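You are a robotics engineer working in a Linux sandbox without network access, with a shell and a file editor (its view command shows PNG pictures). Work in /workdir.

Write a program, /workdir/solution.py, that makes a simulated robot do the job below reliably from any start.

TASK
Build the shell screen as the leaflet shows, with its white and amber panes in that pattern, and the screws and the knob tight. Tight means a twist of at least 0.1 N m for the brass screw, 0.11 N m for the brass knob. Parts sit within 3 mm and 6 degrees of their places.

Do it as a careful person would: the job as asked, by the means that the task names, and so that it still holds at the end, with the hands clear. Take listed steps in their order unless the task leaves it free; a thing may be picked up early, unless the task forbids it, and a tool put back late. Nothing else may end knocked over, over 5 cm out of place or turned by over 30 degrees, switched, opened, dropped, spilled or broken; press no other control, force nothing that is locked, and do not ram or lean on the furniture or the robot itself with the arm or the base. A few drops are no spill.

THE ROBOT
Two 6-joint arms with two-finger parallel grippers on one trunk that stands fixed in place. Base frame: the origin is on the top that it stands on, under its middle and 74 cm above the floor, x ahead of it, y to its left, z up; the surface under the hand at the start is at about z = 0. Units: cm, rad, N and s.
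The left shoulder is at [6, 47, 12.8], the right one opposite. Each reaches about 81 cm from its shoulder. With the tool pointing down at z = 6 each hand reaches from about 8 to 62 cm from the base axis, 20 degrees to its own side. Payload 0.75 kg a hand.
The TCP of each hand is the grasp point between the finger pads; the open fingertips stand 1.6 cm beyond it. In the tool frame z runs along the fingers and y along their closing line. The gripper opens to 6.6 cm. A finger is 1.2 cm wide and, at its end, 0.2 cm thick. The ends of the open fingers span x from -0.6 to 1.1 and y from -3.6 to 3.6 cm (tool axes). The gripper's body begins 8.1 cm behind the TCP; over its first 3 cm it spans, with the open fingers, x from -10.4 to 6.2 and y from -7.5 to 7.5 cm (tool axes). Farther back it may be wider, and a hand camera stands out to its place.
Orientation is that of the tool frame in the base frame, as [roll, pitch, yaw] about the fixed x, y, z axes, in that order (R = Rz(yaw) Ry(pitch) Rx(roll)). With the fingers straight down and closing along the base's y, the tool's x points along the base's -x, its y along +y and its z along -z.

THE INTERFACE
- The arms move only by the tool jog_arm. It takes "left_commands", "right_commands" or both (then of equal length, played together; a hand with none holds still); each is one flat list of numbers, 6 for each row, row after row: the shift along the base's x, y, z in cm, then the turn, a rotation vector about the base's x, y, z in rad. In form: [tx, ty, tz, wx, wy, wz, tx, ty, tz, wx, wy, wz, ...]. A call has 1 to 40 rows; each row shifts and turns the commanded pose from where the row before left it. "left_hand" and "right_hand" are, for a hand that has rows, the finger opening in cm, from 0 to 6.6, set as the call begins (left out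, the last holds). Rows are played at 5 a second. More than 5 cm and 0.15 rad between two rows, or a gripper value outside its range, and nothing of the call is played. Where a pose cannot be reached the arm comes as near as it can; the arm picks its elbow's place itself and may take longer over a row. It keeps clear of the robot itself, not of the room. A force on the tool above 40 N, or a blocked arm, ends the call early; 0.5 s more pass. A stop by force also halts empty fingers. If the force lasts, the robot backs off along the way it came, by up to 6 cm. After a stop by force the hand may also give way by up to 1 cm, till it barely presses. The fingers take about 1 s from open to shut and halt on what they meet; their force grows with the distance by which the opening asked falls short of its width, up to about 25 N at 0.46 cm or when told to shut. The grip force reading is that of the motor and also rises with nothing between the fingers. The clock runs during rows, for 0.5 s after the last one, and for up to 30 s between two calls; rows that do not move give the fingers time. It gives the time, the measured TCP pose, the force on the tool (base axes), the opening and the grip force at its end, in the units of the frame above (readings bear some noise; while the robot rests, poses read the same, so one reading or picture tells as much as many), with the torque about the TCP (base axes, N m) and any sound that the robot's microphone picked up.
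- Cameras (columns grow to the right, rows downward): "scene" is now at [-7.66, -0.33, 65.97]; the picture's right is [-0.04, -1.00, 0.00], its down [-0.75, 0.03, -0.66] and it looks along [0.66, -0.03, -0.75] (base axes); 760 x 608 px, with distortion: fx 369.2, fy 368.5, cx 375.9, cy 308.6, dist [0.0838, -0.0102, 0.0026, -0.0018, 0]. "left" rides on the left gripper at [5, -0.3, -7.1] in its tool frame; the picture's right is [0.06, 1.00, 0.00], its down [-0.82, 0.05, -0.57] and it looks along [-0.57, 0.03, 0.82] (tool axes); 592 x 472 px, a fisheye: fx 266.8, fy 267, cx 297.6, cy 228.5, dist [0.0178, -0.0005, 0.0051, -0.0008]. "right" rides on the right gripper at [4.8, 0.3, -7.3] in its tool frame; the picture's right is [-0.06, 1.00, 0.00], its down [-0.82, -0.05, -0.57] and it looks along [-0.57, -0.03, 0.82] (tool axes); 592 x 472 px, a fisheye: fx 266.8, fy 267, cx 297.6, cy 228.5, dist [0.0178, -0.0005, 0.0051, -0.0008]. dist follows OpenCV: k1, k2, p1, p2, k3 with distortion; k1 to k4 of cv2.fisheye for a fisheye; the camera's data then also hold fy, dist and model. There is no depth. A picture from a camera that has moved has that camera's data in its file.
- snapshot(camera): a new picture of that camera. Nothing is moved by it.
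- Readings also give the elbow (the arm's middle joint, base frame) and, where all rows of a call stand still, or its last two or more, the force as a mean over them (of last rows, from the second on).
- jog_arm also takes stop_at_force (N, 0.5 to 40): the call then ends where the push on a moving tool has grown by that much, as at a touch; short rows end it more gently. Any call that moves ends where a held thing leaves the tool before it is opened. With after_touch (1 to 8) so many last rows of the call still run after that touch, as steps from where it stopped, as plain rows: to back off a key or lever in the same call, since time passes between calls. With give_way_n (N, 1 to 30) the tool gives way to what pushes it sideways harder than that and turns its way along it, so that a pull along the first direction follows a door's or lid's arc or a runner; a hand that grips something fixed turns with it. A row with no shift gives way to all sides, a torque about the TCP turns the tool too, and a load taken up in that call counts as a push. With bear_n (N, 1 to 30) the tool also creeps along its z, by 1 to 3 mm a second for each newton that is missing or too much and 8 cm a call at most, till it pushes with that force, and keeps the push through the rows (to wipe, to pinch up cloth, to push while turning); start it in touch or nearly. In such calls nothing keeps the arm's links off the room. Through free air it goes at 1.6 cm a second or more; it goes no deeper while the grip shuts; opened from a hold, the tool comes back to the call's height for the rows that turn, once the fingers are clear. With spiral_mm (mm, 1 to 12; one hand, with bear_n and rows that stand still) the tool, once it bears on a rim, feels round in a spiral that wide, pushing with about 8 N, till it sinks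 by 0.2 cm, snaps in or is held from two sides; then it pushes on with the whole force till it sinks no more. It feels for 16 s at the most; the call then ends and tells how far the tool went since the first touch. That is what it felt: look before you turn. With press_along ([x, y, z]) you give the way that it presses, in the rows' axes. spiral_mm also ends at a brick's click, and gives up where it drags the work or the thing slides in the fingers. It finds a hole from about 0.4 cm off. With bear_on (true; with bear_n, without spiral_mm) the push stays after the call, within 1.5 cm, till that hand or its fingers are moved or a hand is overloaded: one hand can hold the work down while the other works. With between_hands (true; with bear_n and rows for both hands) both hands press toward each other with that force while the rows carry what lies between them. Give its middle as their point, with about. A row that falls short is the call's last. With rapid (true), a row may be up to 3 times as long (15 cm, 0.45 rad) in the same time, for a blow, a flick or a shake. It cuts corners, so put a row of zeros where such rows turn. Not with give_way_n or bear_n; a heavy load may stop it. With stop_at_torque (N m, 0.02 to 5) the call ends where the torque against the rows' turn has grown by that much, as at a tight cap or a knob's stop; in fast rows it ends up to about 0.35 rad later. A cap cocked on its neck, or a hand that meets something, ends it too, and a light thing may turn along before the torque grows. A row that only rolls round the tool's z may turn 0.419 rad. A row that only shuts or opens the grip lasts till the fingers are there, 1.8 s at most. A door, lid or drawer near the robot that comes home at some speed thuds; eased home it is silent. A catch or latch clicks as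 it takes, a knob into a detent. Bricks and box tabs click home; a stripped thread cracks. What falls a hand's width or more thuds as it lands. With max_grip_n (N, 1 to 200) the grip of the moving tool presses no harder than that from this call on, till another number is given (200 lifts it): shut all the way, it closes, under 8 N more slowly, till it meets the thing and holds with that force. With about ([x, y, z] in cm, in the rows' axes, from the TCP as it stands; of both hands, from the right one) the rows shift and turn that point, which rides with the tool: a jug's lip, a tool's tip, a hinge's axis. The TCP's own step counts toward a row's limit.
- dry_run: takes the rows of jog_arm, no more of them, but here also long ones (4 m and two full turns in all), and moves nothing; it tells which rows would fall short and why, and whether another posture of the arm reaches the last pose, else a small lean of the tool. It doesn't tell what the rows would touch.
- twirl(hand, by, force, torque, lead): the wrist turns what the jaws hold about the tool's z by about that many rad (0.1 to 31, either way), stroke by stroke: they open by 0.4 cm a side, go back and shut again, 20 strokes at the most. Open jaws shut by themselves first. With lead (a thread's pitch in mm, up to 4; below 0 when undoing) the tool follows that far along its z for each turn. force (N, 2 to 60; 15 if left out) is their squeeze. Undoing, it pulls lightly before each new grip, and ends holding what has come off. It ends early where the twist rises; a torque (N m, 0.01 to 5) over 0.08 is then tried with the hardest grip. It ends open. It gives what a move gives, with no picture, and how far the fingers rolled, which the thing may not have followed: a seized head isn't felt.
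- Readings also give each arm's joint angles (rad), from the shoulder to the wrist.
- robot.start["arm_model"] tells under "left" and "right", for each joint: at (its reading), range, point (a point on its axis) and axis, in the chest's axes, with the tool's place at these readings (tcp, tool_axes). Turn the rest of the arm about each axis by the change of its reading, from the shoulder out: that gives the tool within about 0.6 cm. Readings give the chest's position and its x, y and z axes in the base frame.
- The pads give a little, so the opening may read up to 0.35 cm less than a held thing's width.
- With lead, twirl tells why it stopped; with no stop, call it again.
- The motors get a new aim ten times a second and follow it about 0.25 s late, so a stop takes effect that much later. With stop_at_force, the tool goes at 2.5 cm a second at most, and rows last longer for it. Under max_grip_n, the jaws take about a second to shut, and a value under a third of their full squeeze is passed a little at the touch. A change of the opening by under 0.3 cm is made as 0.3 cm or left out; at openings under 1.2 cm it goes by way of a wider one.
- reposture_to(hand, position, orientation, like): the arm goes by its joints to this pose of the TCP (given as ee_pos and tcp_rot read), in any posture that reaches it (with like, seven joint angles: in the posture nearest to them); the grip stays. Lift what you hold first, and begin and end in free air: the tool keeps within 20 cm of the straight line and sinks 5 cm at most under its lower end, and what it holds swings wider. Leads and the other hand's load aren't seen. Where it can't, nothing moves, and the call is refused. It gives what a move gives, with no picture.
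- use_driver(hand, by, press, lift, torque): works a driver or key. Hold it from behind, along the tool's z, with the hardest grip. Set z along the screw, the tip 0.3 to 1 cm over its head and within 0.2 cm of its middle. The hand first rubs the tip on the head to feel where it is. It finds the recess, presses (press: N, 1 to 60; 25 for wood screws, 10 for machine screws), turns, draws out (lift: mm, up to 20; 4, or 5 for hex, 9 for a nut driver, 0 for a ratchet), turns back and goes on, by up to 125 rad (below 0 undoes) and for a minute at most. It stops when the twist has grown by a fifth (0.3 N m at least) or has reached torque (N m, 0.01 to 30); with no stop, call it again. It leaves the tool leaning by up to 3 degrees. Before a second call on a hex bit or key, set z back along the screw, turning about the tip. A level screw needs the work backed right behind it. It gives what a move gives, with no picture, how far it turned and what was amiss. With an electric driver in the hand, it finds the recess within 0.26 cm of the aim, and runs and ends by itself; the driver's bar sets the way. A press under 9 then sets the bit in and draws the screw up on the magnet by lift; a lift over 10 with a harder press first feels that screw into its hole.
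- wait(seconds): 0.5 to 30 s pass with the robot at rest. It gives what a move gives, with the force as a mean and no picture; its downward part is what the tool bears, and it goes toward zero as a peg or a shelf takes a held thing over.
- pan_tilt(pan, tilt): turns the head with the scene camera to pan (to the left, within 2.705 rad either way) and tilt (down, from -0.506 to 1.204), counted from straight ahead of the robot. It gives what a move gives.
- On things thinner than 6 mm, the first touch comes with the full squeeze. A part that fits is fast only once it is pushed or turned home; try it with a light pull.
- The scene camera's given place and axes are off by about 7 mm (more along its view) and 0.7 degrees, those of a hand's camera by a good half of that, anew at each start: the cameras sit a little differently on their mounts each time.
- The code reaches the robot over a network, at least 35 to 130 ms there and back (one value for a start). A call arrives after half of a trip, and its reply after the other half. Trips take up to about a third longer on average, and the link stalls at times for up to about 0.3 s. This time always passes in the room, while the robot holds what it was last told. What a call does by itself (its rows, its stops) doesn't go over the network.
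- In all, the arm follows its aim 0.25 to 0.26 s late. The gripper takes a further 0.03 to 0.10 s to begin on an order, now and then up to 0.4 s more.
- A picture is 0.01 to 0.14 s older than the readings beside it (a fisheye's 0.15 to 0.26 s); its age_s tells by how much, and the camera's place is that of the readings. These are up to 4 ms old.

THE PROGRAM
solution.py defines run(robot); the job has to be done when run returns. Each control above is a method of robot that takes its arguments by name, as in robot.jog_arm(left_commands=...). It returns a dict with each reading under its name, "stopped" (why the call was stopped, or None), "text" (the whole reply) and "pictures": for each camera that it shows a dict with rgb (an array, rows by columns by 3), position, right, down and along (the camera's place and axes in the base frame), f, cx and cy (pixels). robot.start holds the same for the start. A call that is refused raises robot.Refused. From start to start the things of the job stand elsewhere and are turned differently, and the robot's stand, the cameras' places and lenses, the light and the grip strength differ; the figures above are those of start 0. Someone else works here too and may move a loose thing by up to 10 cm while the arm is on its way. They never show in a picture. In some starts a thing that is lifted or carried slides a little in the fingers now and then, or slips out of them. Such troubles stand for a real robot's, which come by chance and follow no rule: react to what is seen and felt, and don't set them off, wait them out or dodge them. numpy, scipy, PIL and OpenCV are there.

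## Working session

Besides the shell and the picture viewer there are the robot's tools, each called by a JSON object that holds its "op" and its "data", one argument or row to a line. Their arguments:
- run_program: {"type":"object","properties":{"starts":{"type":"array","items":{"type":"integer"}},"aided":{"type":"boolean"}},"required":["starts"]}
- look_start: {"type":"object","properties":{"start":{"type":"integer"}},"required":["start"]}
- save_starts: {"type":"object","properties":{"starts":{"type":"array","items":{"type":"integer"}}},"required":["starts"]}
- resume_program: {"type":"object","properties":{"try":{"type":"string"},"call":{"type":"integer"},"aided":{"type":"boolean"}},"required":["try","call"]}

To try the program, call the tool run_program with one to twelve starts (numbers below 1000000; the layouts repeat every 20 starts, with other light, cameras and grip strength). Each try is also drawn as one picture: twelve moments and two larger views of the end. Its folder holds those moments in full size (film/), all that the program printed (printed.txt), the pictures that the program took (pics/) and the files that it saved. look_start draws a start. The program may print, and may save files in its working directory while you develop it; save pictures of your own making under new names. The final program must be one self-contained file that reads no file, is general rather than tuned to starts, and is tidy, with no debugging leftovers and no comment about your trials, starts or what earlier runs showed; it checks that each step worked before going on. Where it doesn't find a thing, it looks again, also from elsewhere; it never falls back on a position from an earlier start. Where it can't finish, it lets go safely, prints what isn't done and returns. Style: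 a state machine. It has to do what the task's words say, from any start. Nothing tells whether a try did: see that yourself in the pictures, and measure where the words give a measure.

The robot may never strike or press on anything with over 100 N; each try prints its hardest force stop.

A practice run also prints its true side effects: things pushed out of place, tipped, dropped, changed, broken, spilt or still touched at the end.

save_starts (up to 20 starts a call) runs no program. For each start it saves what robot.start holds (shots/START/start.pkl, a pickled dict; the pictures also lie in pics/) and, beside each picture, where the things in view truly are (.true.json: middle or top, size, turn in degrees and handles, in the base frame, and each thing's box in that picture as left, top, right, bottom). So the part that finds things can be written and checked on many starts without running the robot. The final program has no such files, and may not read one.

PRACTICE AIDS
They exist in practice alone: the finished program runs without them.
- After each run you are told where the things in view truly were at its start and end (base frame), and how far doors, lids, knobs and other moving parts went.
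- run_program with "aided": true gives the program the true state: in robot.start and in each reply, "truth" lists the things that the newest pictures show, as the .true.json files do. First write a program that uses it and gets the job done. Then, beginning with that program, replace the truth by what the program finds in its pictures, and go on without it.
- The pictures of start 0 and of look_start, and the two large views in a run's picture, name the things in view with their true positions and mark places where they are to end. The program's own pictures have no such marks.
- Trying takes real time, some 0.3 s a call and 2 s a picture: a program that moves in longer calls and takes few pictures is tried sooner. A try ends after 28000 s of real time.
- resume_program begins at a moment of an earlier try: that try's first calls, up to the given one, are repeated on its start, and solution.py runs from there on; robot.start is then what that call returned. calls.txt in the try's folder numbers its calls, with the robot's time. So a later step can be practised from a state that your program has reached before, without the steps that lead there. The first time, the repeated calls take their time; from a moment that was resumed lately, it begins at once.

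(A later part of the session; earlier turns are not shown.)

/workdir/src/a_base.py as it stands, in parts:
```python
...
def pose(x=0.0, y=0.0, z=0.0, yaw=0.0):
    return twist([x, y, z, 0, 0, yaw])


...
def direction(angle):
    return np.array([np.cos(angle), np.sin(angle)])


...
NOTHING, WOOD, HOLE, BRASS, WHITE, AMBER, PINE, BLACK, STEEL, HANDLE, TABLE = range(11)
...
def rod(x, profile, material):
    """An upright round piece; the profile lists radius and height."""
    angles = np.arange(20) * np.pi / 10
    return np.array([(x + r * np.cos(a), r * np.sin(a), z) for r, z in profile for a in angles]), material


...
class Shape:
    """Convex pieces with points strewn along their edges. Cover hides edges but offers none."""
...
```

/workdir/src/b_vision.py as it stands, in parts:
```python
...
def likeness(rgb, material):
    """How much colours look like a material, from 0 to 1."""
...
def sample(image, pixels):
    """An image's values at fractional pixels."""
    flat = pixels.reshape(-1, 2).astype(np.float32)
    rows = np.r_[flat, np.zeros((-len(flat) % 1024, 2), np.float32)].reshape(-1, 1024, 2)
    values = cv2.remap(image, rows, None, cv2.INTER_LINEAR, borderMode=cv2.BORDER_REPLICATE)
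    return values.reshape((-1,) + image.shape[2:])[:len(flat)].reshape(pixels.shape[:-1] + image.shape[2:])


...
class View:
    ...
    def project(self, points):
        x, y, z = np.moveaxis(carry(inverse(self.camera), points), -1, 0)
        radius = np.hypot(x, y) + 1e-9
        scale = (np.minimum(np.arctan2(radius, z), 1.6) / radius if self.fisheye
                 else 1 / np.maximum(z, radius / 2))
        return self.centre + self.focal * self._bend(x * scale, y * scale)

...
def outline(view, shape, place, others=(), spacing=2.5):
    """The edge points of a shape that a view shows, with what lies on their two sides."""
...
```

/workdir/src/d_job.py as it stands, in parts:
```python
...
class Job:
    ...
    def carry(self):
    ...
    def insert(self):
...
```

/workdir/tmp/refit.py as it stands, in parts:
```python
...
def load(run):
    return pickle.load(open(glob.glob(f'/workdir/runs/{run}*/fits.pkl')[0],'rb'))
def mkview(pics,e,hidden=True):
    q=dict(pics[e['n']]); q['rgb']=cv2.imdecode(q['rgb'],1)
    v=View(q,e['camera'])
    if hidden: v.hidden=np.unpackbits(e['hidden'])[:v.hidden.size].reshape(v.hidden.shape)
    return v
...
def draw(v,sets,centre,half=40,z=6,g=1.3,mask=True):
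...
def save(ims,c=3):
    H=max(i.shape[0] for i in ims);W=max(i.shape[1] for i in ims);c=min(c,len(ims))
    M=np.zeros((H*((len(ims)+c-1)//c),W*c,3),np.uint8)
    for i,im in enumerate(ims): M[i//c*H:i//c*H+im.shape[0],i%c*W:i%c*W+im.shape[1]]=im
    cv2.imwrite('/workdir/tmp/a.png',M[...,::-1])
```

```bash
cd /workdir && grep -v -E "fit (3[0-9]) score 0.[7-9]" runs/032*/printed.txt | cut -c1-230 | head -90; grep -n "^==\|^[A-Z]" runs/032*/printed.txt | cut -c1-150
```

```text
== #833 t=1653 STOW step 16 screwdriver frame (24.28,-2.92,-0.01|-0.1,-0.0,-11.9)
   #834 right -> (33.14,-36.47,9.52|0.0,-0.0,170.9) err [0.29 -0.00 -0.12|-0.2 -0.4 0.2] F [2.7, 0.1, -0.8] w 2.98 
   #835 right -> (33.14,-36.47,7.42|0.0,-0.0,170.9) err [0.13 0.09 0.03|-0.1 -0.3 0.2] F [1.3, -0.6, -1.6] w 2.98 
   #836 grip (0, 12) w 3.0 force 13.4
   #837 right -> (33.14,-36.47,6.52|0.0,-0.0,170.9) err [0.30 0.17 0.43|0.1 -0.9 0.3] F [1.9, -0.1, 7.2] w 3.02 T
   #838 right -> (27.31,-35.54,2.30|0.0,-0.0,170.9) err [0.09 0.25 -0.00|0.2 -0.3 0.1] F [0.6, 0.8, -0.6] w 2.88 T
   #839 grip (4.8,) w 4.79 force 0.0
   #840 right -> (27.40,-35.29,8.30|-0.2,0.3,171.0) err [-0.00 -0.13 -0.11|0.0 -0.1 0.2] F [0.4, 1.0, -1.3] w 4.79 
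   #841 fit 5 score 0.76 at (26.36,-34.78,0.28|-0.1,1.0,-12.6) moved [-0.12 0.66 -0.02|-0.0 1.0 -3.5] sd [0.02 0.02 0.03|0.6 0.4 0.2]
   #842 right -> (22.00,-31.00,26.00|0.0,-0.0,34.4) err [-0.28 0.14 0.01|0.5 -0.4 0.1] F [1.7, 2.8, 2.9] w 4.79 
== #842 t=1687 PARK step 17 knob frame (24.28,-2.92,-0.01|-0.1,-0.0,-11.9)
== #842 t=1687 FIND step 17 knob frame (24.28,-2.92,-0.01|-0.1,-0.0,-11.9)
   #844 right -> (42.64,-29.25,8.42|0.0,0.0,25.8) err [0.12 0.01 0.07|0.4 -0.5 0.3] F [-1.8, -1.6, -2.5] w 5.59 
   #845 fit 1 score 0.89 at (42.50,-29.21,0.68|-0.0,0.0,-2.0) moved [-0.06 0.08 0.27|-0.0 0.0 1.3] sd [0.05 0.02 0.11|0.6 0.6 3.5]
== #845 t=1692 GRASP step 17 knob frame (24.28,-2.92,-0.01|-0.1,-0.0,-11.9)
   #846 right -> (42.59,-29.17,5.68|0.0,-0.0,26.0) err [0.01 0.12 0.17|0.4 -0.4 0.1] F [-0.2, -0.4, 1.0] w 4.58 
   #847 fit 1 score 0.69 at (42.48,-29.23,0.85|-0.0,-0.0,-2.2) moved [-0.01 -0.02 0.16|-0.0 -0.0 -0.1] sd [0.04 0.02 0.07|0.6 0.6 1.6]
   #848 right -> (42.57,-29.18,3.65|0.0,-0.0,26.0) err [0.06 0.01 -0.08|0.1 -0.0 -0.0] F [-2.1, -1.1, -2.1] w 4.58 
   #849 right -> (42.57,-29.18,2.85|0.0,-0.0,26.0) err [0.15 0.08 -0.05|0.1 0.1 0.1] F [0.1, 0.3, -0.8] w 4.58 
   #850 right -> (42.57,-29.18,2.85|0.0,-0.0,26.0) err [0.06 0.02 -0.12|-0.0 0.2 0.1] F [7.0, 4.2, -1.0] w 4.58 
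   #851 grip (0,) w 2.52 force 24.7
   #852 right -> (42.63,-29.21,6.73|-0.3,0.1,26.1) err [-0.10 0.09 -0.16|0.2 0.4 0.1] F [6.6, 3.5, -1.0] w 2.52 
   #853 fit KNOB score 0.90 at (42.35,-29.25,4.68|0.1,-0.3,26.2) moved [-0.02 0.01 0.03|0.0 -0.4 -0.0] sd [0.02 0.02 0.05|0.8 1.5 0.6]
   #853 find_held held (-0.17,0.01,-1.85|0.0,-0.5,-0.0) 
== #853 t=1705 CARRY step 17 knob frame (24.28,-2.92,-0.01|-0.1,-0.0,-11.9)
   #854 left -> (27.55,12.77,28.97|0.1,-37.3,-101.9) err [0.16 0.01 -0.23|-0.1 -0.6 0.2] F [2.8, -2.1, 1.8] w 6.57 
   #855 right -> (24.43,-2.94,22.44|-0.1,-0.0,-11.9) err [-0.33 -0.11 0.32|0.9 0.0 0.0] F [-1.2, -4.3, -3.8] w 2.52 
   #856 fit KNOB score 0.57 at (23.93,-2.99,20.94|0.8,-0.5,-11.9) moved [-0.01 0.01 0.00|-0.1 -0.1 -0.0] sd [0.03 0.02 0.06|0.8 1.5 0.6]
   #856 find_held held (-0.18,0.01,-1.85|-0.0,-0.6,-0.0) 
   #857 fit KNOB score 0.38 at (23.96,-3.00,20.79|0.7,0.4,-11.9) moved [0.03 0.01 -0.15|-0.1 0.9 0.0] sd [0.04 0.03 0.06|0.8 1.5 0.6]
   #857 sight_both foot -0.32 -0.21 1.96 rot [ 0.84 -0.47  0.1 ] held [0.18 0.01 1.85] [([24.1, -3.4, 22.1], -138.0, 1)]
== #857 t=1713 INSERT step 17 knob frame (24.29,-2.88,-0.01|-0.1,-0.0,-12.0)
   #858 right -> (24.45,-2.91,21.34|-0.1,-0.0,-12.0) err [-0.13 -0.01 -0.04|0.2 0.1 0.0] F [-0.5, -2.4, -2.9] w 2.52 
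   #862 fit KNOB score 0.63 at (24.22,-2.90,19.53|0.1,-0.6,-12.2) moved [-0.01 -0.01 0.04|0.0 0.0 0.0] sd [0.03 0.02 0.06|0.8 1.5 0.6]
   #862 find_held held (-0.19,0.01,-1.82|-0.0,-0.6,-0.0) 
   #863 fit KNOB score 0.26 at (24.23,-2.91,19.44|0.0,-0.1,-12.2) moved [0.01 0.00 -0.09|-0.1 0.5 0.0] sd [0.04 0.03 0.08|0.8 1.5 0.6]
   #863 sight_both foot -0.06 -0.09 0.55 rot [ 0.15 -0.58 -0.2 ] held [0.19 0.01 1.82] [([24.4, -3.2, 20.7], -139.0, 0)]
   #863 aim [0 0] calls 6 foot -0.06 -0.09 0.55 rot [ 0.15 -0.58 -0.2 ] held [0.19 0.01 1.82] [([24.4, -3.2, 20.7], -139.0, 0)]
   #864 dip 1.25 (24.27,-2.74,20.51|-1.1,0.7,-12.0) F [1.4, 6.9, 11.5]
   #865 fit KNOB score 0.79 at (24.03,-2.70,18.81|-0.9,1.1,-12.0) moved [-0.05 0.01 0.13|0.1 1.0 -0.0] sd [0.02 0.02 0.05|0.8 1.6 0.6]
   #865 find_held held (-0.25,0.02,-1.68|0.1,0.4,-0.0) 
   #866 fit KNOB score 0.08 at (24.02,-2.70,18.81|-0.9,1.0,-12.0) moved [-0.00 -0.00 0.00|0.0 -0.0 -0.0] sd [0.04 0.03 0.09|0.8 1.5 0.6]
   #866 sight_both foot -0.31 0.03 -0.18 rot [-0.87  1.11 -0.05] held [0.25 0.02 1.68] [([24.2, -3.0, 19.8], -139.0, 0)]
   #867 dip -0.68 (24.35,-2.90,21.04|-0.4,0.1,-12.3) F [-1.2, -2.4, -3.9]
   #869 fit KNOB score 0.84 at (24.23,-2.88,19.46|-0.2,1.4,-12.2) moved [-0.03 0.01 0.05|0.0 0.7 -0.0] sd [0.02 0.02 0.04|0.8 1.5 0.6]
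   #869 find_held held (-0.28,0.02,-1.63|0.1,1.1,-0.0) 
   #870 fit KNOB score 0.00 at (24.22,-2.88,19.46|-0.2,1.4,-12.2) moved [0.00 0.00 0.00|0.0 -0.0 -0.0] sd [0.04 0.03 0.09|0.8 1.5 0.6]
   #870 sight_both foot -0.07 -0.04 0.47 rot [-0.16  1.43 -0.32] held [0.28 0.02 1.63] [([24.5, -3.2, 20.4], -140.0, 1)]
   #872 aim [0 0] calls 5 foot -0.01 -0.12 0.47 rot [-0.35  1.46 -0.28] held [0.28 0.02 1.63] [([24.5, -3.3, 20.4], -140.0, 0)]
   #873 dip 1.17 (24.65,-3.02,21.04|-0.5,0.2,-12.3) F [-3.1, -8.3, 0.4]
   #874 fit KNOB score 0.83 at (24.37,-2.94,19.45|-0.3,1.7,-12.3) moved [-0.05 0.00 0.06|0.1 0.5 0.0] sd [0.02 0.02 0.05|0.8 1.5 0.6]
   #874 find_held held (-0.32,0.02,-1.56|0.2,1.6,-0.0) 
   #875 fit KNOB score 0.00 at (24.37,-2.94,19.45|-0.3,1.7,-12.2) moved [-0.00 0.00 0.00|0.0 0.0 -0.0] sd [0.04 0.03 0.09|0.8 1.5 0.6]
   #875 sight_both foot 0.08 -0.09 0.46 rot [-0.27  1.73 -0.33] held [0.32 0.02 1.56] [([24.6, -3.3, 20.4], -141.0, 3)]
   #876 dip -0.04 (24.67,-3.00,21.05|-0.6,0.2,-12.3) F [-3.7, -8.7, 0.5]
   #877 fit KNOB score 0.84 at (24.37,-2.91,19.46|-0.2,1.8,-12.2) moved [-0.01 0.00 0.01|0.1 0.1 0.0] sd [0.02 0.01 0.04|0.8 1.5 0.6]
   #877 find_held held (-0.33,0.03,-1.55|0.3,1.7,-0.0) 
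   #878 fit KNOB score 0.00 at (24.37,-2.91,19.46|-0.2,1.8,-12.2) moved [0.00 -0.00 0.00|-0.0 0.0 -0.0] sd [0.04 0.03 0.09|0.8 1.5 0.6]
   #878 sight_both foot 0.08 -0.06 0.47 rot [-0.18  1.82 -0.3 ] held [0.33 0.03 1.55] [([24.7, -3.3, 20.4], -141.0, 3)]
   #878 aim [0.1 0. ] calls 2 foot 0.08 -0.06 0.47 rot [-0.18  1.82 -0.3 ] held [0.33 0.03 1.55] [([24.7, -3.3, 20.4], -141.0, 3)]
   #879 dip 1.17 (24.84,-2.94,20.84|-0.5,-0.2,-12.3) F [3.9, 6.4, 15.2]
   #880 fit KNOB score 0.72 at (24.47,-2.89,19.30|-0.2,1.9,-12.3) moved [-0.05 -0.02 0.03|0.1 0.4 0.0] sd [0.03 0.02 0.05|0.8 1.5 0.6]
   #880 find_held held (-0.38,0.01,-1.52|0.3,2.1,0.0) 
   #881 fit KNOB score 0.00 at (24.47,-2.89,19.30|-0.2,1.9,-12.3) moved [0.00 0.00 0.00|-0.0 0.0 -0.0] sd [0.04 0.03 0.09|0.8 1.5 0.6]
   #881 sight_both foot 0.17 0.01 0.32 rot [-0.17  1.93 -0.33] held [0.38 0.01 1.52] [([24.9, -3.2, 20.3], -145.0, 13)]
   #882 dip -0.18 (24.70,-2.95,20.85|-0.5,0.2,-12.2) F [4.4, 11.4, 4.2]
   #885 fit KNOB score 0.74 at (24.25,-2.88,19.31|0.0,2.8,-12.2) moved [-0.02 -0.01 0.05|0.1 0.5 0.0] sd [0.02 0.02 0.05|0.8 1.6 0.6]
   #885 find_held held (-0.40,0.01,-1.47|0.4,2.6,0.1) 
   #886 fit KNOB score 0.00 at (24.25,-2.88,19.31|0.0,2.8,-12.2) moved [0.00 0.00 0.00|-0.0 0.0 0.0] sd [0.04 0.03 0.09|0.8 1.6 0.6]
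   #886 sight_both foot -0.04 -0.03 0.32 rot [ 0.06  2.86 -0.25] held [0.4  0.01 1.47] [([24.7, -3.2, 20.2], -145.0, 14)]
   #886 aim [-0.07  0.07] calls 4 foot -0.04 -0.03 0.32 rot [ 0.06  2.86 -0.25] held [0.4  0.01 1.47] [([24.7, -3.2, 20.2], -145.0, 14)]
   #887 dip 1.02 (24.49,-2.82,20.42|-1.2,0.5,-12.1) F [-3.9, -7.4, -4.4]
   #888 fit KNOB score 0.76 at (24.09,-2.74,18.95|-0.5,3.3,-12.1) moved [-0.01 -0.00 0.02|0.2 0.2 -0.0] sd [0.02 0.02 0.05|0.8 1.5 0.6]
   #888 find_held held (-0.41,0.00,-1.45|0.6,2.8,0.1) 
   #889 fit KNOB score 0.00 at (24.10,-2.75,18.95|-0.5,3.3,-12.1) moved [0.00 0.00 -0.00|-0.0 -0.0 -0.0] sd [0.04 0.03 0.09|0.8 1.5 0.6]
   #889 sight_both foot -0.23 0.03 -0.04 rot [-0.46  3.39 -0.2 ] held [0.41 0.   1.45] [([24.5, -3.1, 19.9], -145.0, 14)]
   #890 dip -0.54 (24.49,-2.88,20.56|-0.9,0.3,-12.1) F [-1.3, 0.5, -3.5]
   #891 right -> (24.71,-3.01,20.93|-0.0,-0.0,-11.9) err [0.11 0.07 -0.04|0.1 -0.1 -0.3] F [3.8, 8.2, 2.8] w 2.48 
   #895 fit KNOB score 0.88 at (24.26,-2.98,19.42|0.4,3.1,-12.1) moved [-0.01 0.01 0.03|0.1 0.3 -0.0] sd [0.03 0.02 0.05|0.8 1.6 0.6]
   #895 find_held held (-0.42,0.02,-1.41|0.7,3.1,0.0) 
   #896 fit KNOB score 0.00 at (24.25,-2.98,19.43|0.4,3.1,-12.0) moved [-0.00 -0.00 0.00|0.0 0.0 -0.0] sd [0.04 0.03 0.09|0.8 1.6 0.6]
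   #896 sight_both foot -0.03 -0.14 0.44 rot [ 0.43  3.16 -0.14] held [0.42 0.02 1.41] [([24.7, -3.4, 20.3], -145.0, 14)]
   #896 aim [ 0.01 -0.1 ] calls 6 foot -0.03 -0.14 0.44 rot [ 0.43  3.16 -0.14] held [0.42 0.02 1.41] [([24.7, -3.4, 20.3], -145.0, 14)]
   #897 dip 1.14 (24.57,-2.98,20.76|-0.3,0.2,-11.9) F [1.3, 3.9, 5.1]
   #898 fit KNOB score 0.86 at (24.16,-2.89,19.34|0.3,3.6,-12.0) moved [-0.02 0.01 0.03|-0.1 0.3 -0.0] sd [0.02 0.02 0.05|0.8 1.4 0.6]
   #898 find_held held (-0.44,0.02,-1.39|0.6,3.4,0.0) 
   #899 fit KNOB score 0.00 at (24.16,-2.88,19.34|0.3,3.6,-12.0) moved [0.00 0.00 0.00|-0.0 0.0 0.0] sd [0.04 0.03 0.09|0.8 1.4 0.6]
   #899 sight_both foot -0.13 -0.05 0.35 rot [ 0.39  3.64 -0.1 ] held [0.44 0.02 1.39] [([24.6, -3.3, 20.2], -145.0, 14)]
   #900 dip -0.15 (24.59,-3.07,21.00|0.1,-0.1,-11.9) F [-1.2, -2.2, -3.3]
   #906 fit KNOB score 0.88 at (24.38,-2.84,19.49|0.9,3.7,-12.1) moved [-0.01 -0.00 0.01|-0.0 0.3 -0.0] sd [0.02 0.02 0.04|0.8 1.5 0.6]
1:== #833 t=1653 STOW step 16 screwdriver frame (24.28,-2.92,-0.01|-0.1,-0.0,-11.9)
11:== #842 t=1687 PARK step 17 knob frame (24.28,-2.92,-0.01|-0.1,-0.0,-11.9)
12:== #842 t=1687 FIND step 17 knob frame (24.28,-2.92,-0.01|-0.1,-0.0,-11.9)
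15:== #845 t=1692 GRASP step 17 knob frame (24.28,-2.92,-0.01|-0.1,-0.0,-11.9)
25:== #853 t=1705 CARRY step 17 knob frame (24.28,-2.92,-0.01|-0.1,-0.0,-11.9)
34:== #857 t=1713 INSERT step 17 knob frame (24.29,-2.88,-0.01|-0.1,-0.0,-12.0)
157:INSERT: the knob would not go in
158:== #927 t=1799 RECOVER step 17 knob frame (24.32,-2.87,-0.01|-0.1,-0.0,-11.9)
163:== #932 t=1811 PARK step 17 knob frame (24.32,-2.92,-0.00|-0.0,-0.0,-11.9)
164:== #932 t=1811 CARRY step 17 knob frame (24.32,-2.92,-0.00|-0.0,-0.0,-11.9)
173:== #936 t=1819 INSERT step 17 knob frame (24.31,-2.90,-0.00|-0.0,-0.0,-11.9)
297:INSERT: the knob would not go in
298:== #1011 t=1913 RECOVER step 17 knob frame (24.30,-2.84,-0.00|-0.0,-0.0,-11.9)
303:== #1016 t=1926 PARK step 17 knob frame (24.32,-2.91,-0.00|-0.0,-0.0,-11.9)
304:== #1016 t=1926 CARRY step 17 knob frame (24.32,-2.91,-0.00|-0.0,-0.0,-11.9)
313:== #1020 t=1934 INSERT step 17 knob frame (24.32,-2.87,-0.00|-0.0,-0.0,-11.9)
436:INSERT: the knob would not go in
437:== #1097 t=2031 RECOVER step 17 knob frame (24.32,-2.86,-0.00|-0.0,-0.0,-11.9)
442:== #1102 t=2043 PARK step 17 knob frame (24.32,-2.90,-0.00|-0.0,-0.0,-11.9)
443:== #1102 t=2043 CARRY step 17 knob frame (24.32,-2.90,-0.00|-0.0,-0.0,-11.9)
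452:== #1106 t=2051 INSERT step 17 knob frame (24.31,-2.88,-0.01|-0.0,-0.0,-11.9)
575:INSERT: the knob would not go in
576:== #1193 t=2166 RECOVER step 17 knob frame (24.34,-2.87,-0.01|-0.0,-0.0,-11.8)
581:== #1198 t=2178 PARK step 17 knob frame (24.33,-2.89,0.00|-0.0,-0.0,-11.9)
582:== #1198 t=2178 CARRY step 17 knob frame (24.33,-2.89,0.00|-0.0,-0.0,-11.9)
591:== #1202 t=2187 INSERT step 17 knob frame (24.33,-2.89,-0.00|-0.0,-0.0,-11.8)
715:INSERT: the knob would not go in
716:== #1289 t=2301 RECOVER step 17 knob frame (24.35,-2.90,-0.00|-0.0,-0.0,-11.9)
721:== #1294 t=2313 PARK step 17 knob frame (24.33,-2.89,0.00|-0.0,-0.0,-11.9)
722:== #1294 t=2313 CARRY step 17 knob frame (24.33,-2.89,0.00|-0.0,-0.0,-11.9)
731:== #1298 t=2322 INSERT step 17 knob frame (24.32,-2.90,0.01|-0.0,-0.0,-11.9)
855:INSERT: the knob would not go in
856:== #1374 t=2419 GIVE_UP step 17 knob frame (24.33,-2.90,0.01|-0.0,-0.0,-11.9)
857:Not done: fit the knob
860:== #1376 t=2428 FINISH step 17 knob frame (24.33,-2.90,0.01|-0.0,-0.0,-11.9)
```

```bash
cd /workdir && cat > tmp/k1.py <<'E'
import sys; sys.path.insert(0,'tmp')
from refit import *
ims=[]
pics,log=load('032')
for n,half in ((845,60),(847,75),(853,100),(865,100),(857,50),(863,50),(866,50),(875,50),(881,50)):
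    e=[e for e in log if e['n']==n][-1]
    v=mkview(pics,e); sh=Shape(e['shape'][0])
    o=outline(v,sh,e['pose'],spacing=3)
    px=v.project(carry(e['pose'],o.points)) if len(o.points) else np.zeros((0,2))
    ims.append(draw(v,[(px,(255,0,0))],v.project(carry(e['pose'],(0,0,1.2))),half=half,z=300//half,mask=False,g=1.3))
save(ims,3)
E
python3 tmp/k1.py; grep -o '"name": "brass knob"[^}]*}' shots/0/pics/*scene.true.json
```

```text
"name": "brass knob", "centre": [42.0, -29.6, 1.8], "size": [2.6, 2.6, 2.8], "yaw": -98.0, "tilt": 0, "foot_top_z": [0.4, 3.2], "box": [493, 321, 507, 334]}
```

View /workdir/tmp/a.png

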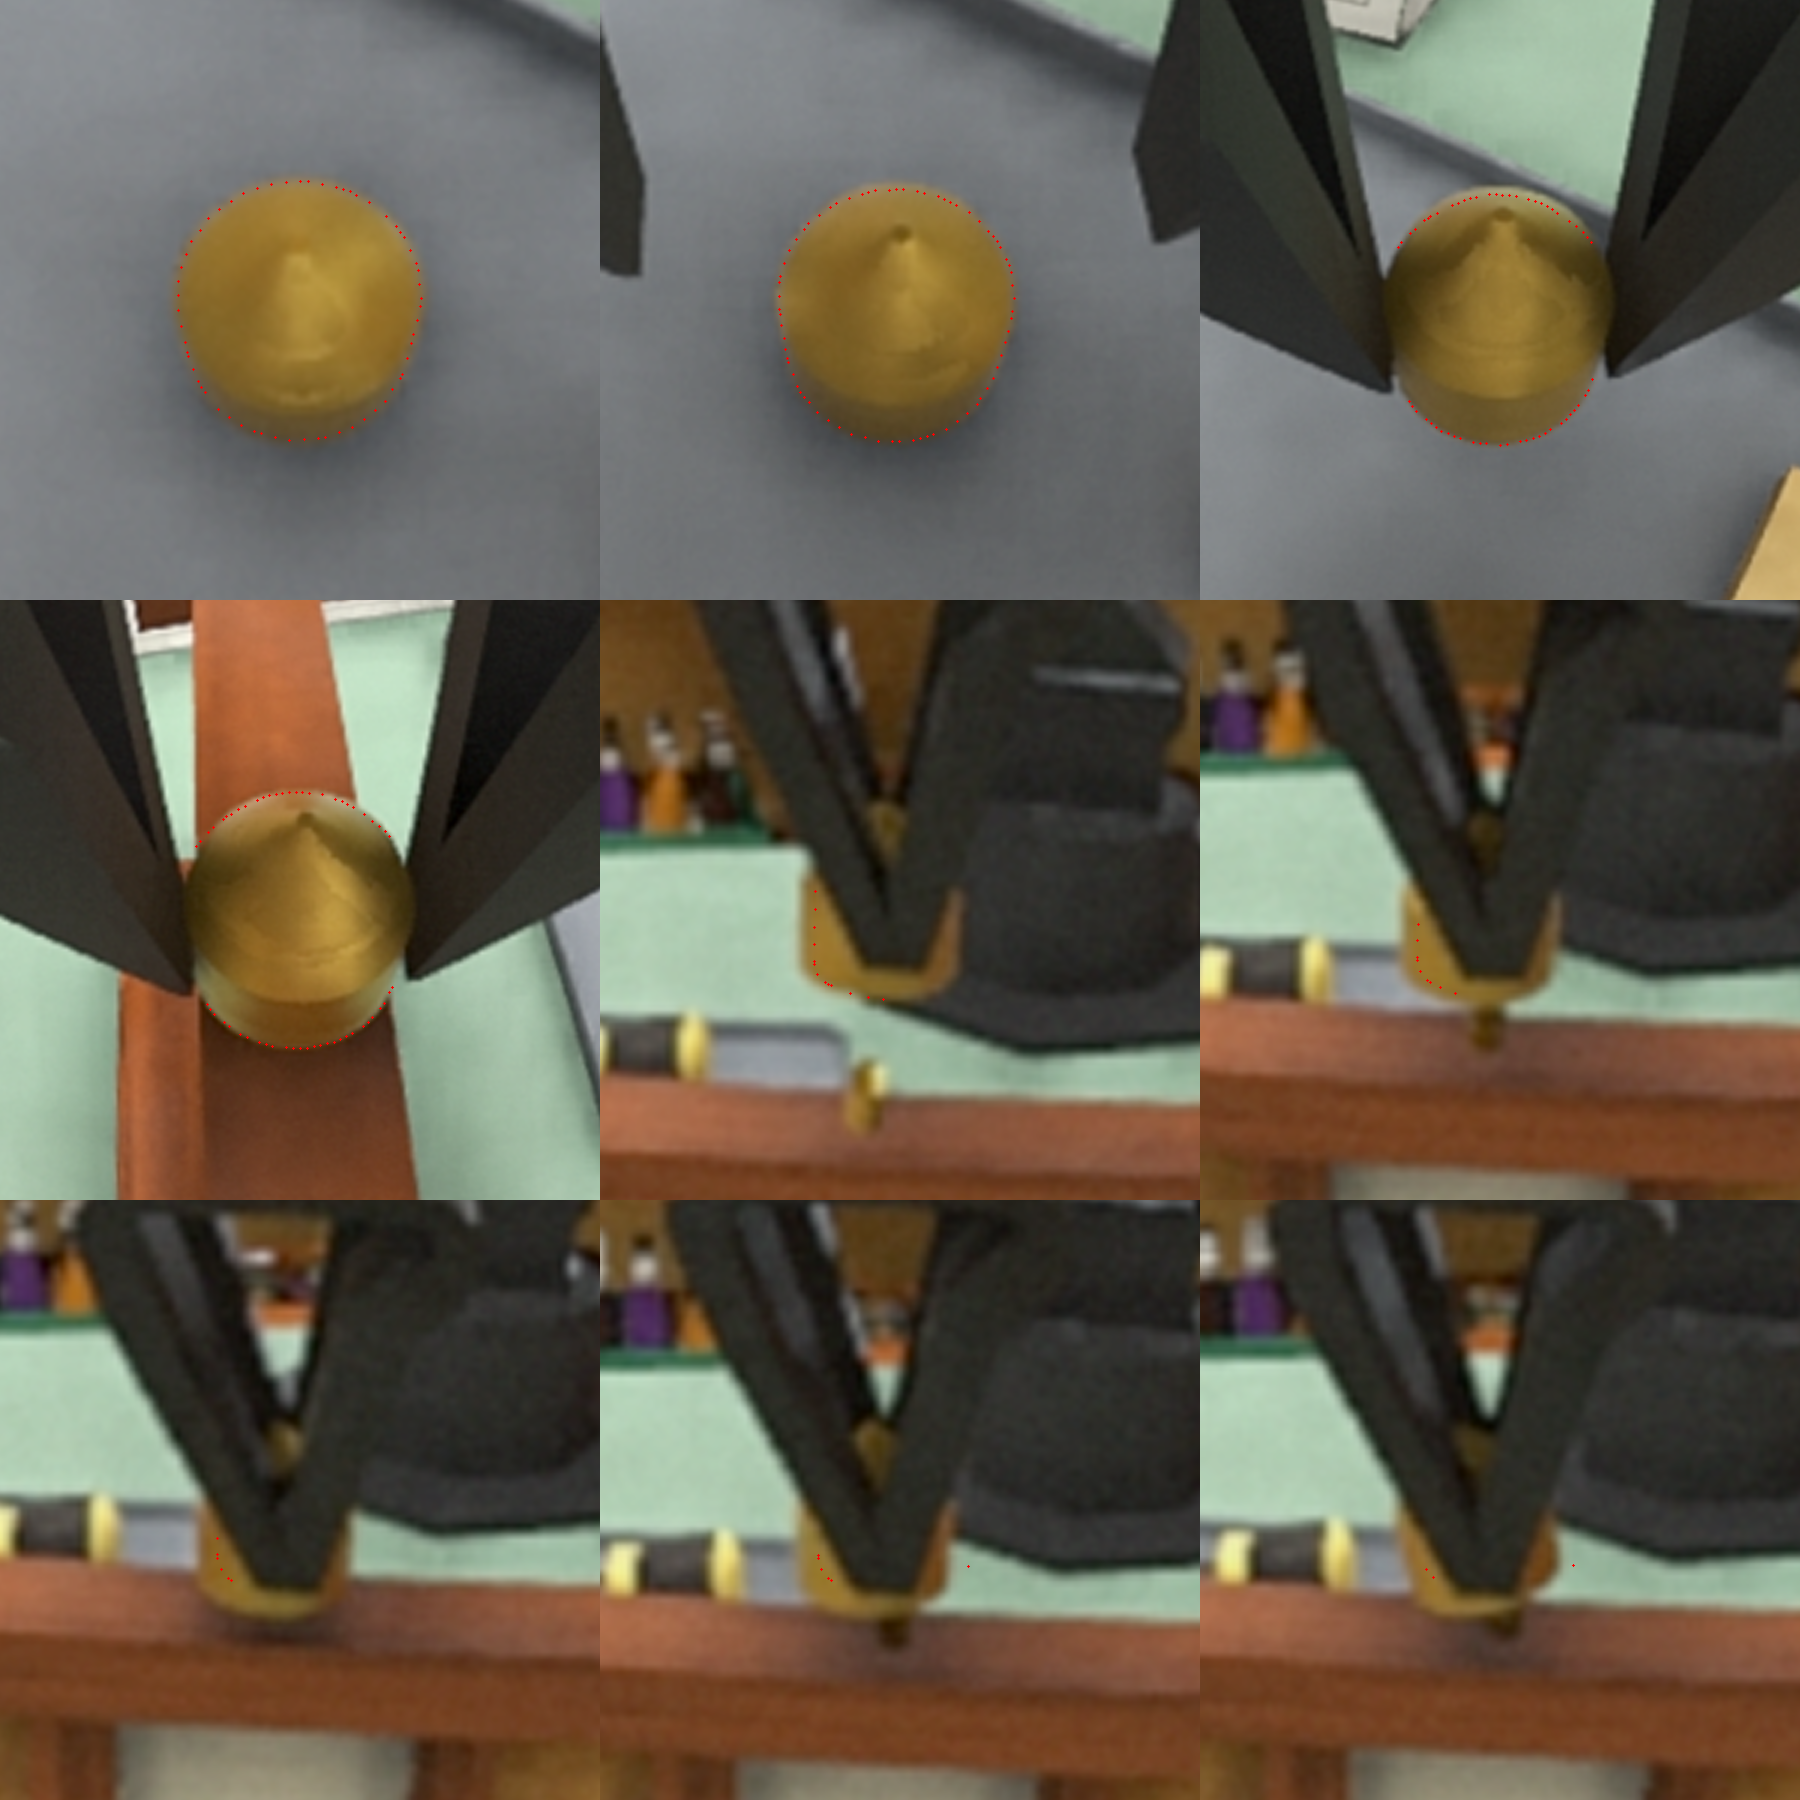

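```bash
cd /workdir && cat > tmp/k2.py <<'E'
import sys; sys.path.insert(0,'tmp')
from refit import *
from scipy.optimize import least_squares
pics,log=load('032')
groups=[(845,847),(856,857),(862,863),(865,866),(869,870)]
def mk(p): return [rod(0,[(p[0]-p[6],0),(p[0],p[6]+1e-3),(p[0],p[1]),(p[2],1.8),(p[3],2.1),(p[4],2.4),(p[5],2.8)],BRASS)]
def bpts(v,c,R):
    # boundary of brass along rays from the centre, only against light non-brass background
    out=[]
    rgb=v.rgb; L=likeness(rgb,BRASS)
    for a in np.arange(0,2*np.pi,.07):
        d=direction(a); r=np.arange(.55*R,1.5*R,.25); px=c+r[:,None]*d
        col=sample(rgb,px); l=sample(L,px)
        ins=np.flatnonzero(l>.5)
        if not len(ins) or ins[-1]>len(r)-14 or ins[-1]<10: continue
        k=ins[-1]; ci,co=col[k-9],col[k+11]
        if co.max()<95 or l[k-9]<.6: continue
        t=(col[k-9:k+12]-ci)@(co-ci)/((co-ci)@(co-ci)); j=np.argmax(t>.5)
        if j==0: continue
        out.append(c+d*(r[k-9+j-1]+.25*(.5-t[j-1])/(t[j]-t[j-1])))
    return np.array(out)
obs=[];poses=[]
for gi,g in enumerate(groups):
    for n in g:
        e=[e for e in log if e['n']==n][-1]; v=mkview(pics,e); T=e['pose']
        if n==g[0]: poses.append(T[:3,3].copy())
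        side=gi>0 and n==g[1]
        c=v.project(carry(T,(-.2,0,.5) if side else (0,0,1.2))); R=267*1.35/np.linalg.norm(v.camera[:3,3]-carry(T,(0,0,1)))
        b=bpts(v,c,R)
        if side: b=b[(b[:,1]<c[1]+6)]
        obs.append((gi,v,b,c,R))
def res(x,split=False):
    p=x[:7]; out=[]
    ang=np.arange(72)*np.pi/36
    prof=[(p[0]-p[6],0),(p[0],p[6]),(p[0],p[1]),(p[2],1.8),(p[3],2.1),(p[4],2.4),(p[5],2.8)]
    pts=np.array([(r*np.cos(a),r*np.sin(a),z) for r,z in prof for a in ang])
    for gi,v,b,c,R in obs:
        eq=ConvexHull(v.project(pts+x[7+3*gi:10+3*gi])).equations
        out.append((b@eq[:,:2].T+eq[:,2]).max(1))
    if split: return out
    return np.r_[np.concatenate(out),(p-p0)*[30,3,3,3,3,10,10]]
p0=np.array([1.3,1.4,1.1,.85,.5,.1,.05])
x=least_squares(res,np.r_[p0,np.ravel(poses)],loss='cauchy',f_scale=.5,diff_step=1e-4).x
print(x[:7]); print(x[7:].reshape(-1,3)); print(x[7:].reshape(-1,3)-poses); print([(len(r),np.median(np.abs(r)).round(2)) for r in res(x,True)])
ims=[]
for gi,v,b,c,R in obs[:9]:
    sh=Shape(mk(x[:7])); T=pose(*x[7+3*gi:10+3*gi]); v.hidden[:]=0; o=outline(v,sh,T,spacing=3); half=50 if R<30 else 75
    ims.append(draw(v,[(v.project(carry(T,o.points)),(255,0,0)),(b,(0,0,255))],c,half=half,z=300//half,mask=False))
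save(ims,3)
E
python3 tmp/k2.py
```

```text
[1.25 1.4  1.34 0.85 0.5  0.1  0.7 ]
[[ 42.13 -29.4    1.04]
 [ 24.17  -3.09  20.13]
 [ 24.48  -2.99  18.69]
 [ 24.3   -2.77  17.89]
 [ 24.57  -3.02  18.45]]
[[-0.37 -0.19  0.36]
 [ 0.24 -0.09 -0.81]
 [ 0.26 -0.09 -0.84]
 [ 0.27 -0.07 -0.92]
 [ 0.34 -0.14 -1.01]]
[(12, np.float64(0.05)), (19, np.float64(0.2)), (50, np.float64(0.96)), (28, np.float64(0.38)), (45, np.float64(1.01)), (16, np.float64(0.29)), (40, np.float64(0.76)), (5, np.float64(0.42)), (44, np.float64(0.79)), (4, np.float64(0.3))]
```

View /workdir/tmp/a.png

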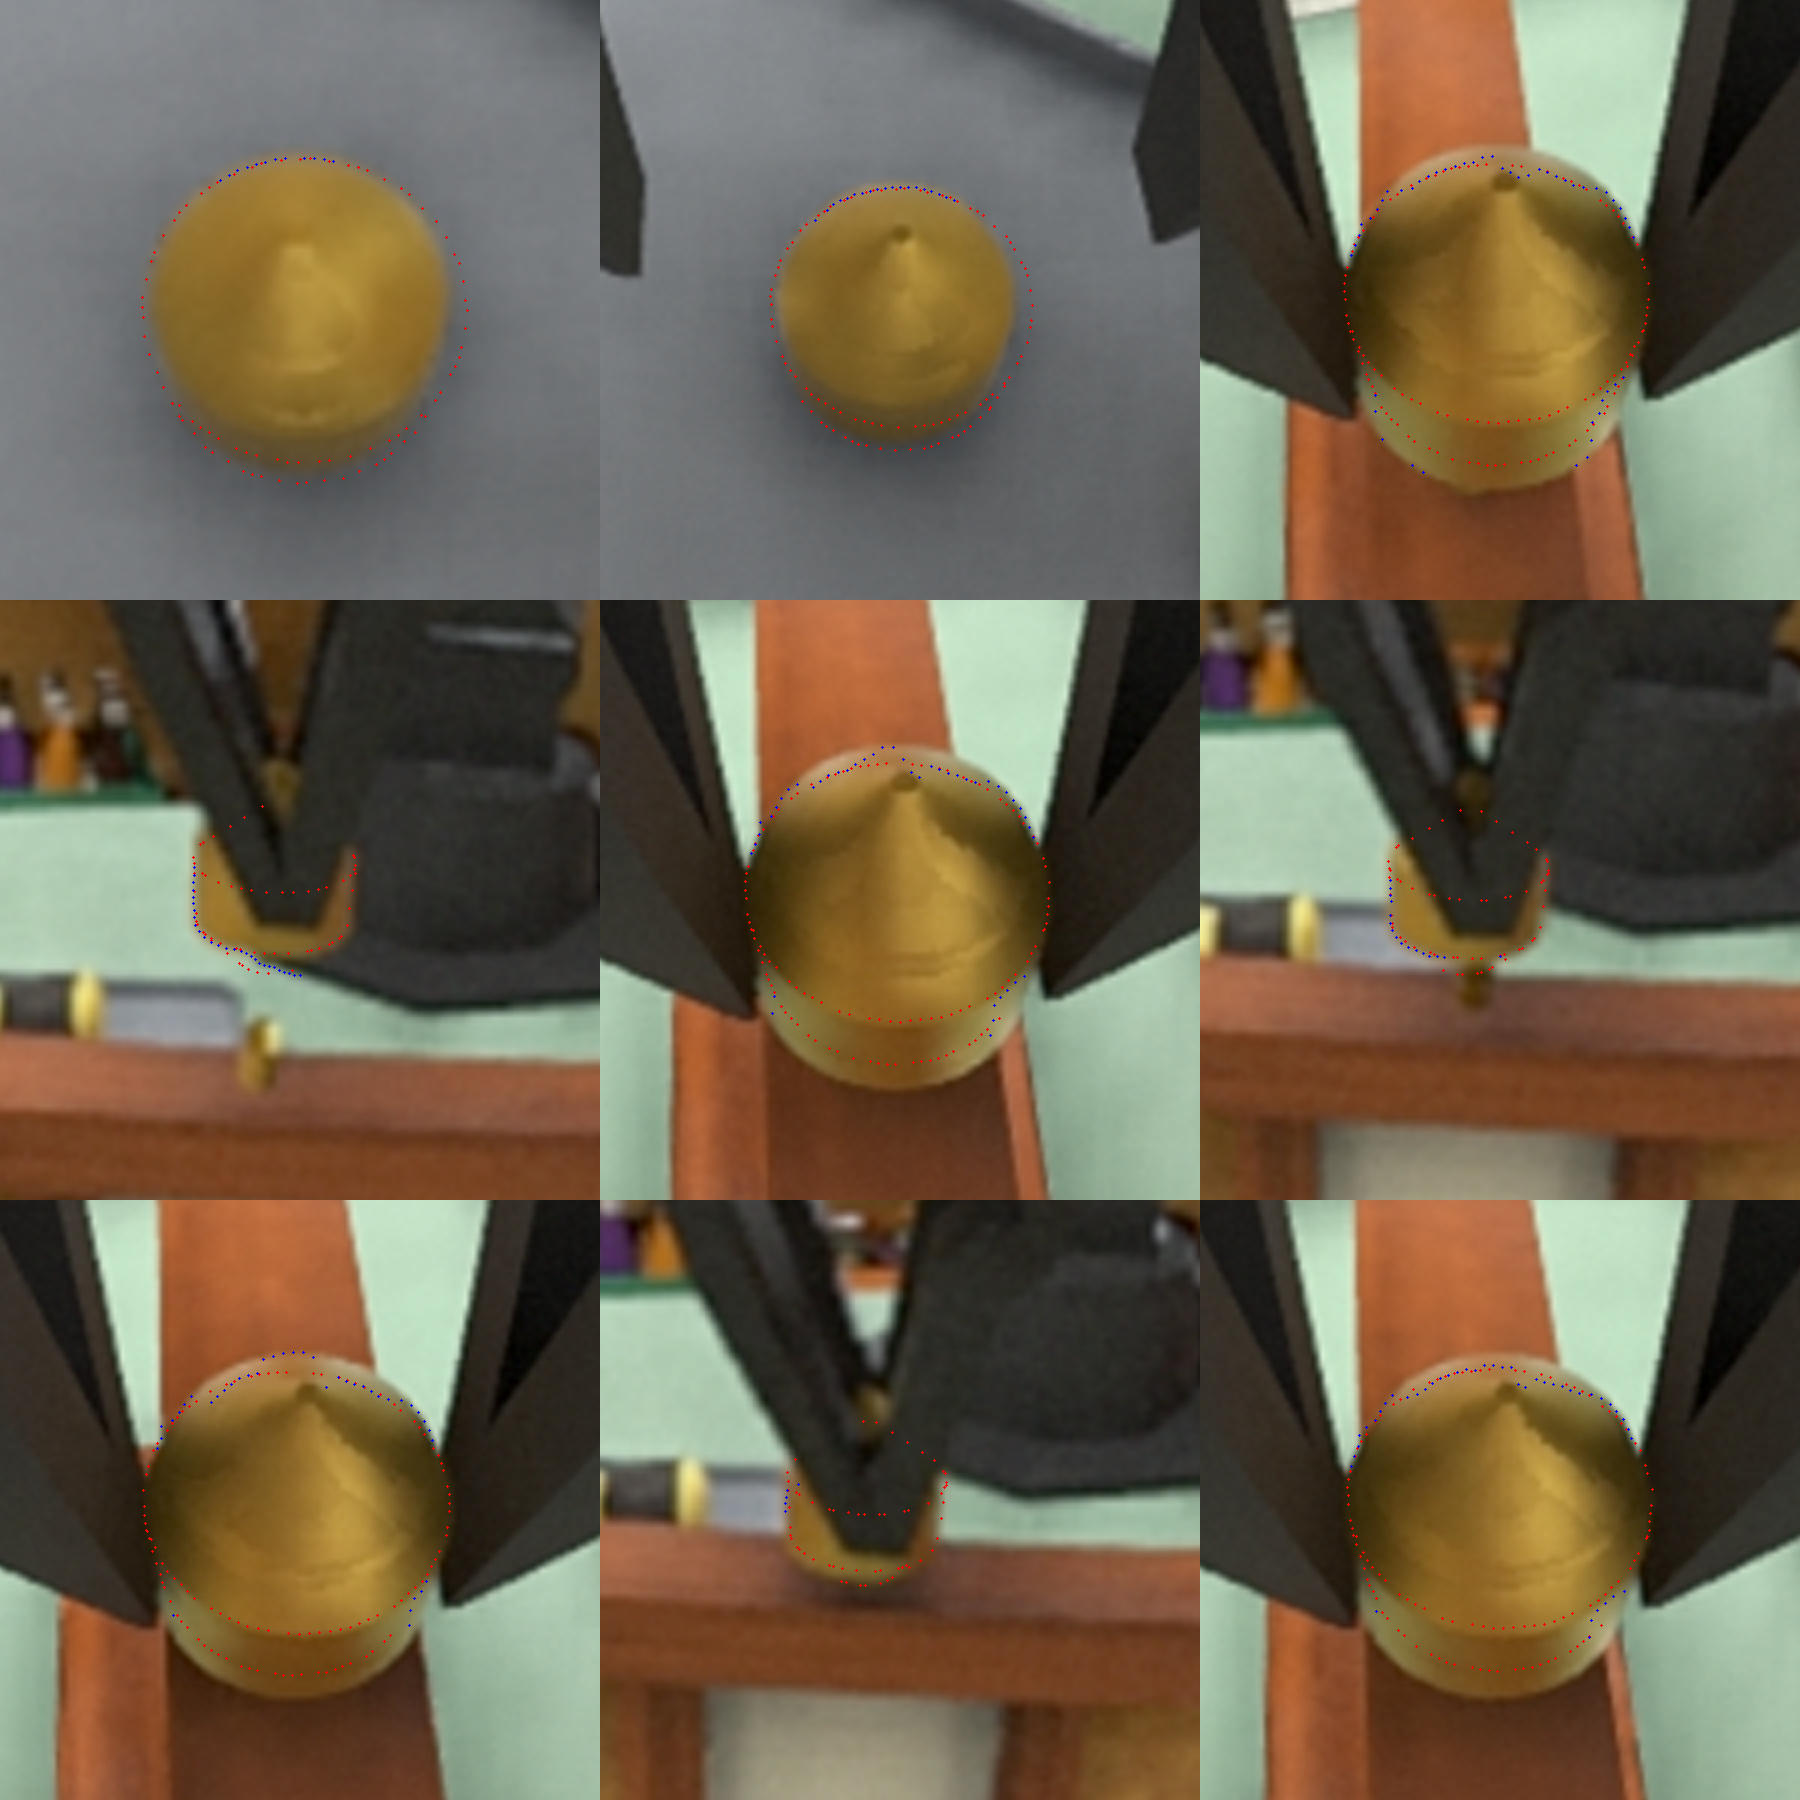

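```bash
cd /workdir && cat > tmp/k3.py <<'E'
import sys; sys.path.insert(0,'tmp')
from refit import *
from scipy.optimize import least_squares
pics,log=load('032')
def V(n,side):
    e=[e for e in log if e['n']==n][-1]; v=mkview(pics,e); T=e['pose']
    c=v.project(carry(T,(-.2,0,.5) if side else (0,0,1.2))); half=50 if side else 75; z=300//half
    return v,T,(lambda X,Y: np.round(c)-half+(599.5-np.array([X%600,Y%600]))/z-.5)
ang=np.arange(144)*np.pi/72
def hull(v,p,prof): return ConvexHull(v.project(np.array([(r*np.cos(a),r*np.sin(a),z) for r,z in prof for a in ang])+p)).equations
def d(eq,b): return (eq[:,:2]@b+eq[:,2]).max()
for n,own,side in ((862,dict(top=(900,745),bot=(895,1090),l=(748,900),r=(1050,897),tip=(906,781),edge=(895,1023),q=[(790,787),(1010,790)]),[(1390,890),(1548,880),(1440,960),(1405,942)]),
                   (865,dict(top=(300,1352),bot=(290,1697),l=(143,1505),r=(449,1500),tip=(305,1393),edge=(295,1633),q=[(188,1392),(405,1393)]),[(787,1510),(945,1500),(860,1583)]),
                   (856,dict(top=(1500,145),bot=(1495,492),l=(1347,297),r=(1650,297),tip=(1505,181),edge=(1495,424),q=[]),[(194,885),(357,880),(240,950)])):
    v,T,f=V(n,False); w,_,g=V(n+1,True)
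    def res(x):
        p,R,h=x[:3],x[3],x[4]
        cyl=[(R,0),(R,h)]; e=hull(v,p,cyl); e2=hull(w,p,cyl)
        return np.r_[v.project(p+[0,0,2.8])-f(*own['tip']),[d(e,f(*own[k])) for k in('bot','l','r')],d(hull(v,p,[(R,h)]),f(*own['edge'])),[d(e2,g(*s)) for s in side]]
    s=least_squares(res,np.r_[T[:3,3],1.3,1.4]); x=s.x
    print(n,x,x[:3]-T[:3,3],s.fun)
    for z in (1.45,1.6,1.75,1.9,2.05,2.2):
        print('  z',z,[round(least_squares(lambda r:[d(hull(v,x[:3],[(r[0],z)]),f(*b))],[1.1],diff_step=1e-3).x[0],2) for b in [own['top']]+own['q']])
E
python3 tmp/k3.py 2>&1 | sed 's/np.float64//g'
```

```text
862 [24.36 -2.97 19.27  1.3   1.37] [ 0.14 -0.07 -0.27] [ 0.05 -0.08  0.8  -0.15 -0.3  -0.12  0.95 -0.78 -0.35 -0.49]
  z 1.45 [(1.47), (1.38), (1.39)]
  z 1.6 [(1.35), (1.29), (1.3)]
  z 1.75 [(1.22), (1.21), (1.2)]
  z 1.9 [(1.1), (1.13), (1.12)]
  z 2.05 [(0.97), (1.06), (1.03)]
  z 2.2 [(0.85), (0.99), (0.96)]
865 [24.26 -2.75 18.36  1.32  1.4 ] [ 0.23 -0.05 -0.45] [-0.2  -0.02  0.29 -0.19 -0.01 -0.02  0.3  -0.25 -0.31]
  z 1.45 [(1.5), (1.4), (1.45)]
  z 1.6 [(1.38), (1.31), (1.35)]
  z 1.75 [(1.25), (1.23), (1.25)]
  z 1.9 [(1.13), (1.15), (1.16)]
  z 2.05 [(1.01), (1.08), (1.07)]
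  z 2.2 [(0.89), (1.02), (0.98)]
856 [24.05 -3.08 20.73  1.31  1.37] [ 0.12 -0.08 -0.21] [ 0.35 -0.16  1.09 -0.14 -0.64 -0.23  1.11 -0.57 -0.8 ]
  z 1.45 [(1.47)]
  z 1.6 [(1.34)]
  z 1.75 [(1.22)]
  z 1.9 [(1.1)]
  z 2.05 [(0.97)]
  z 2.2 [(0.85)]
```

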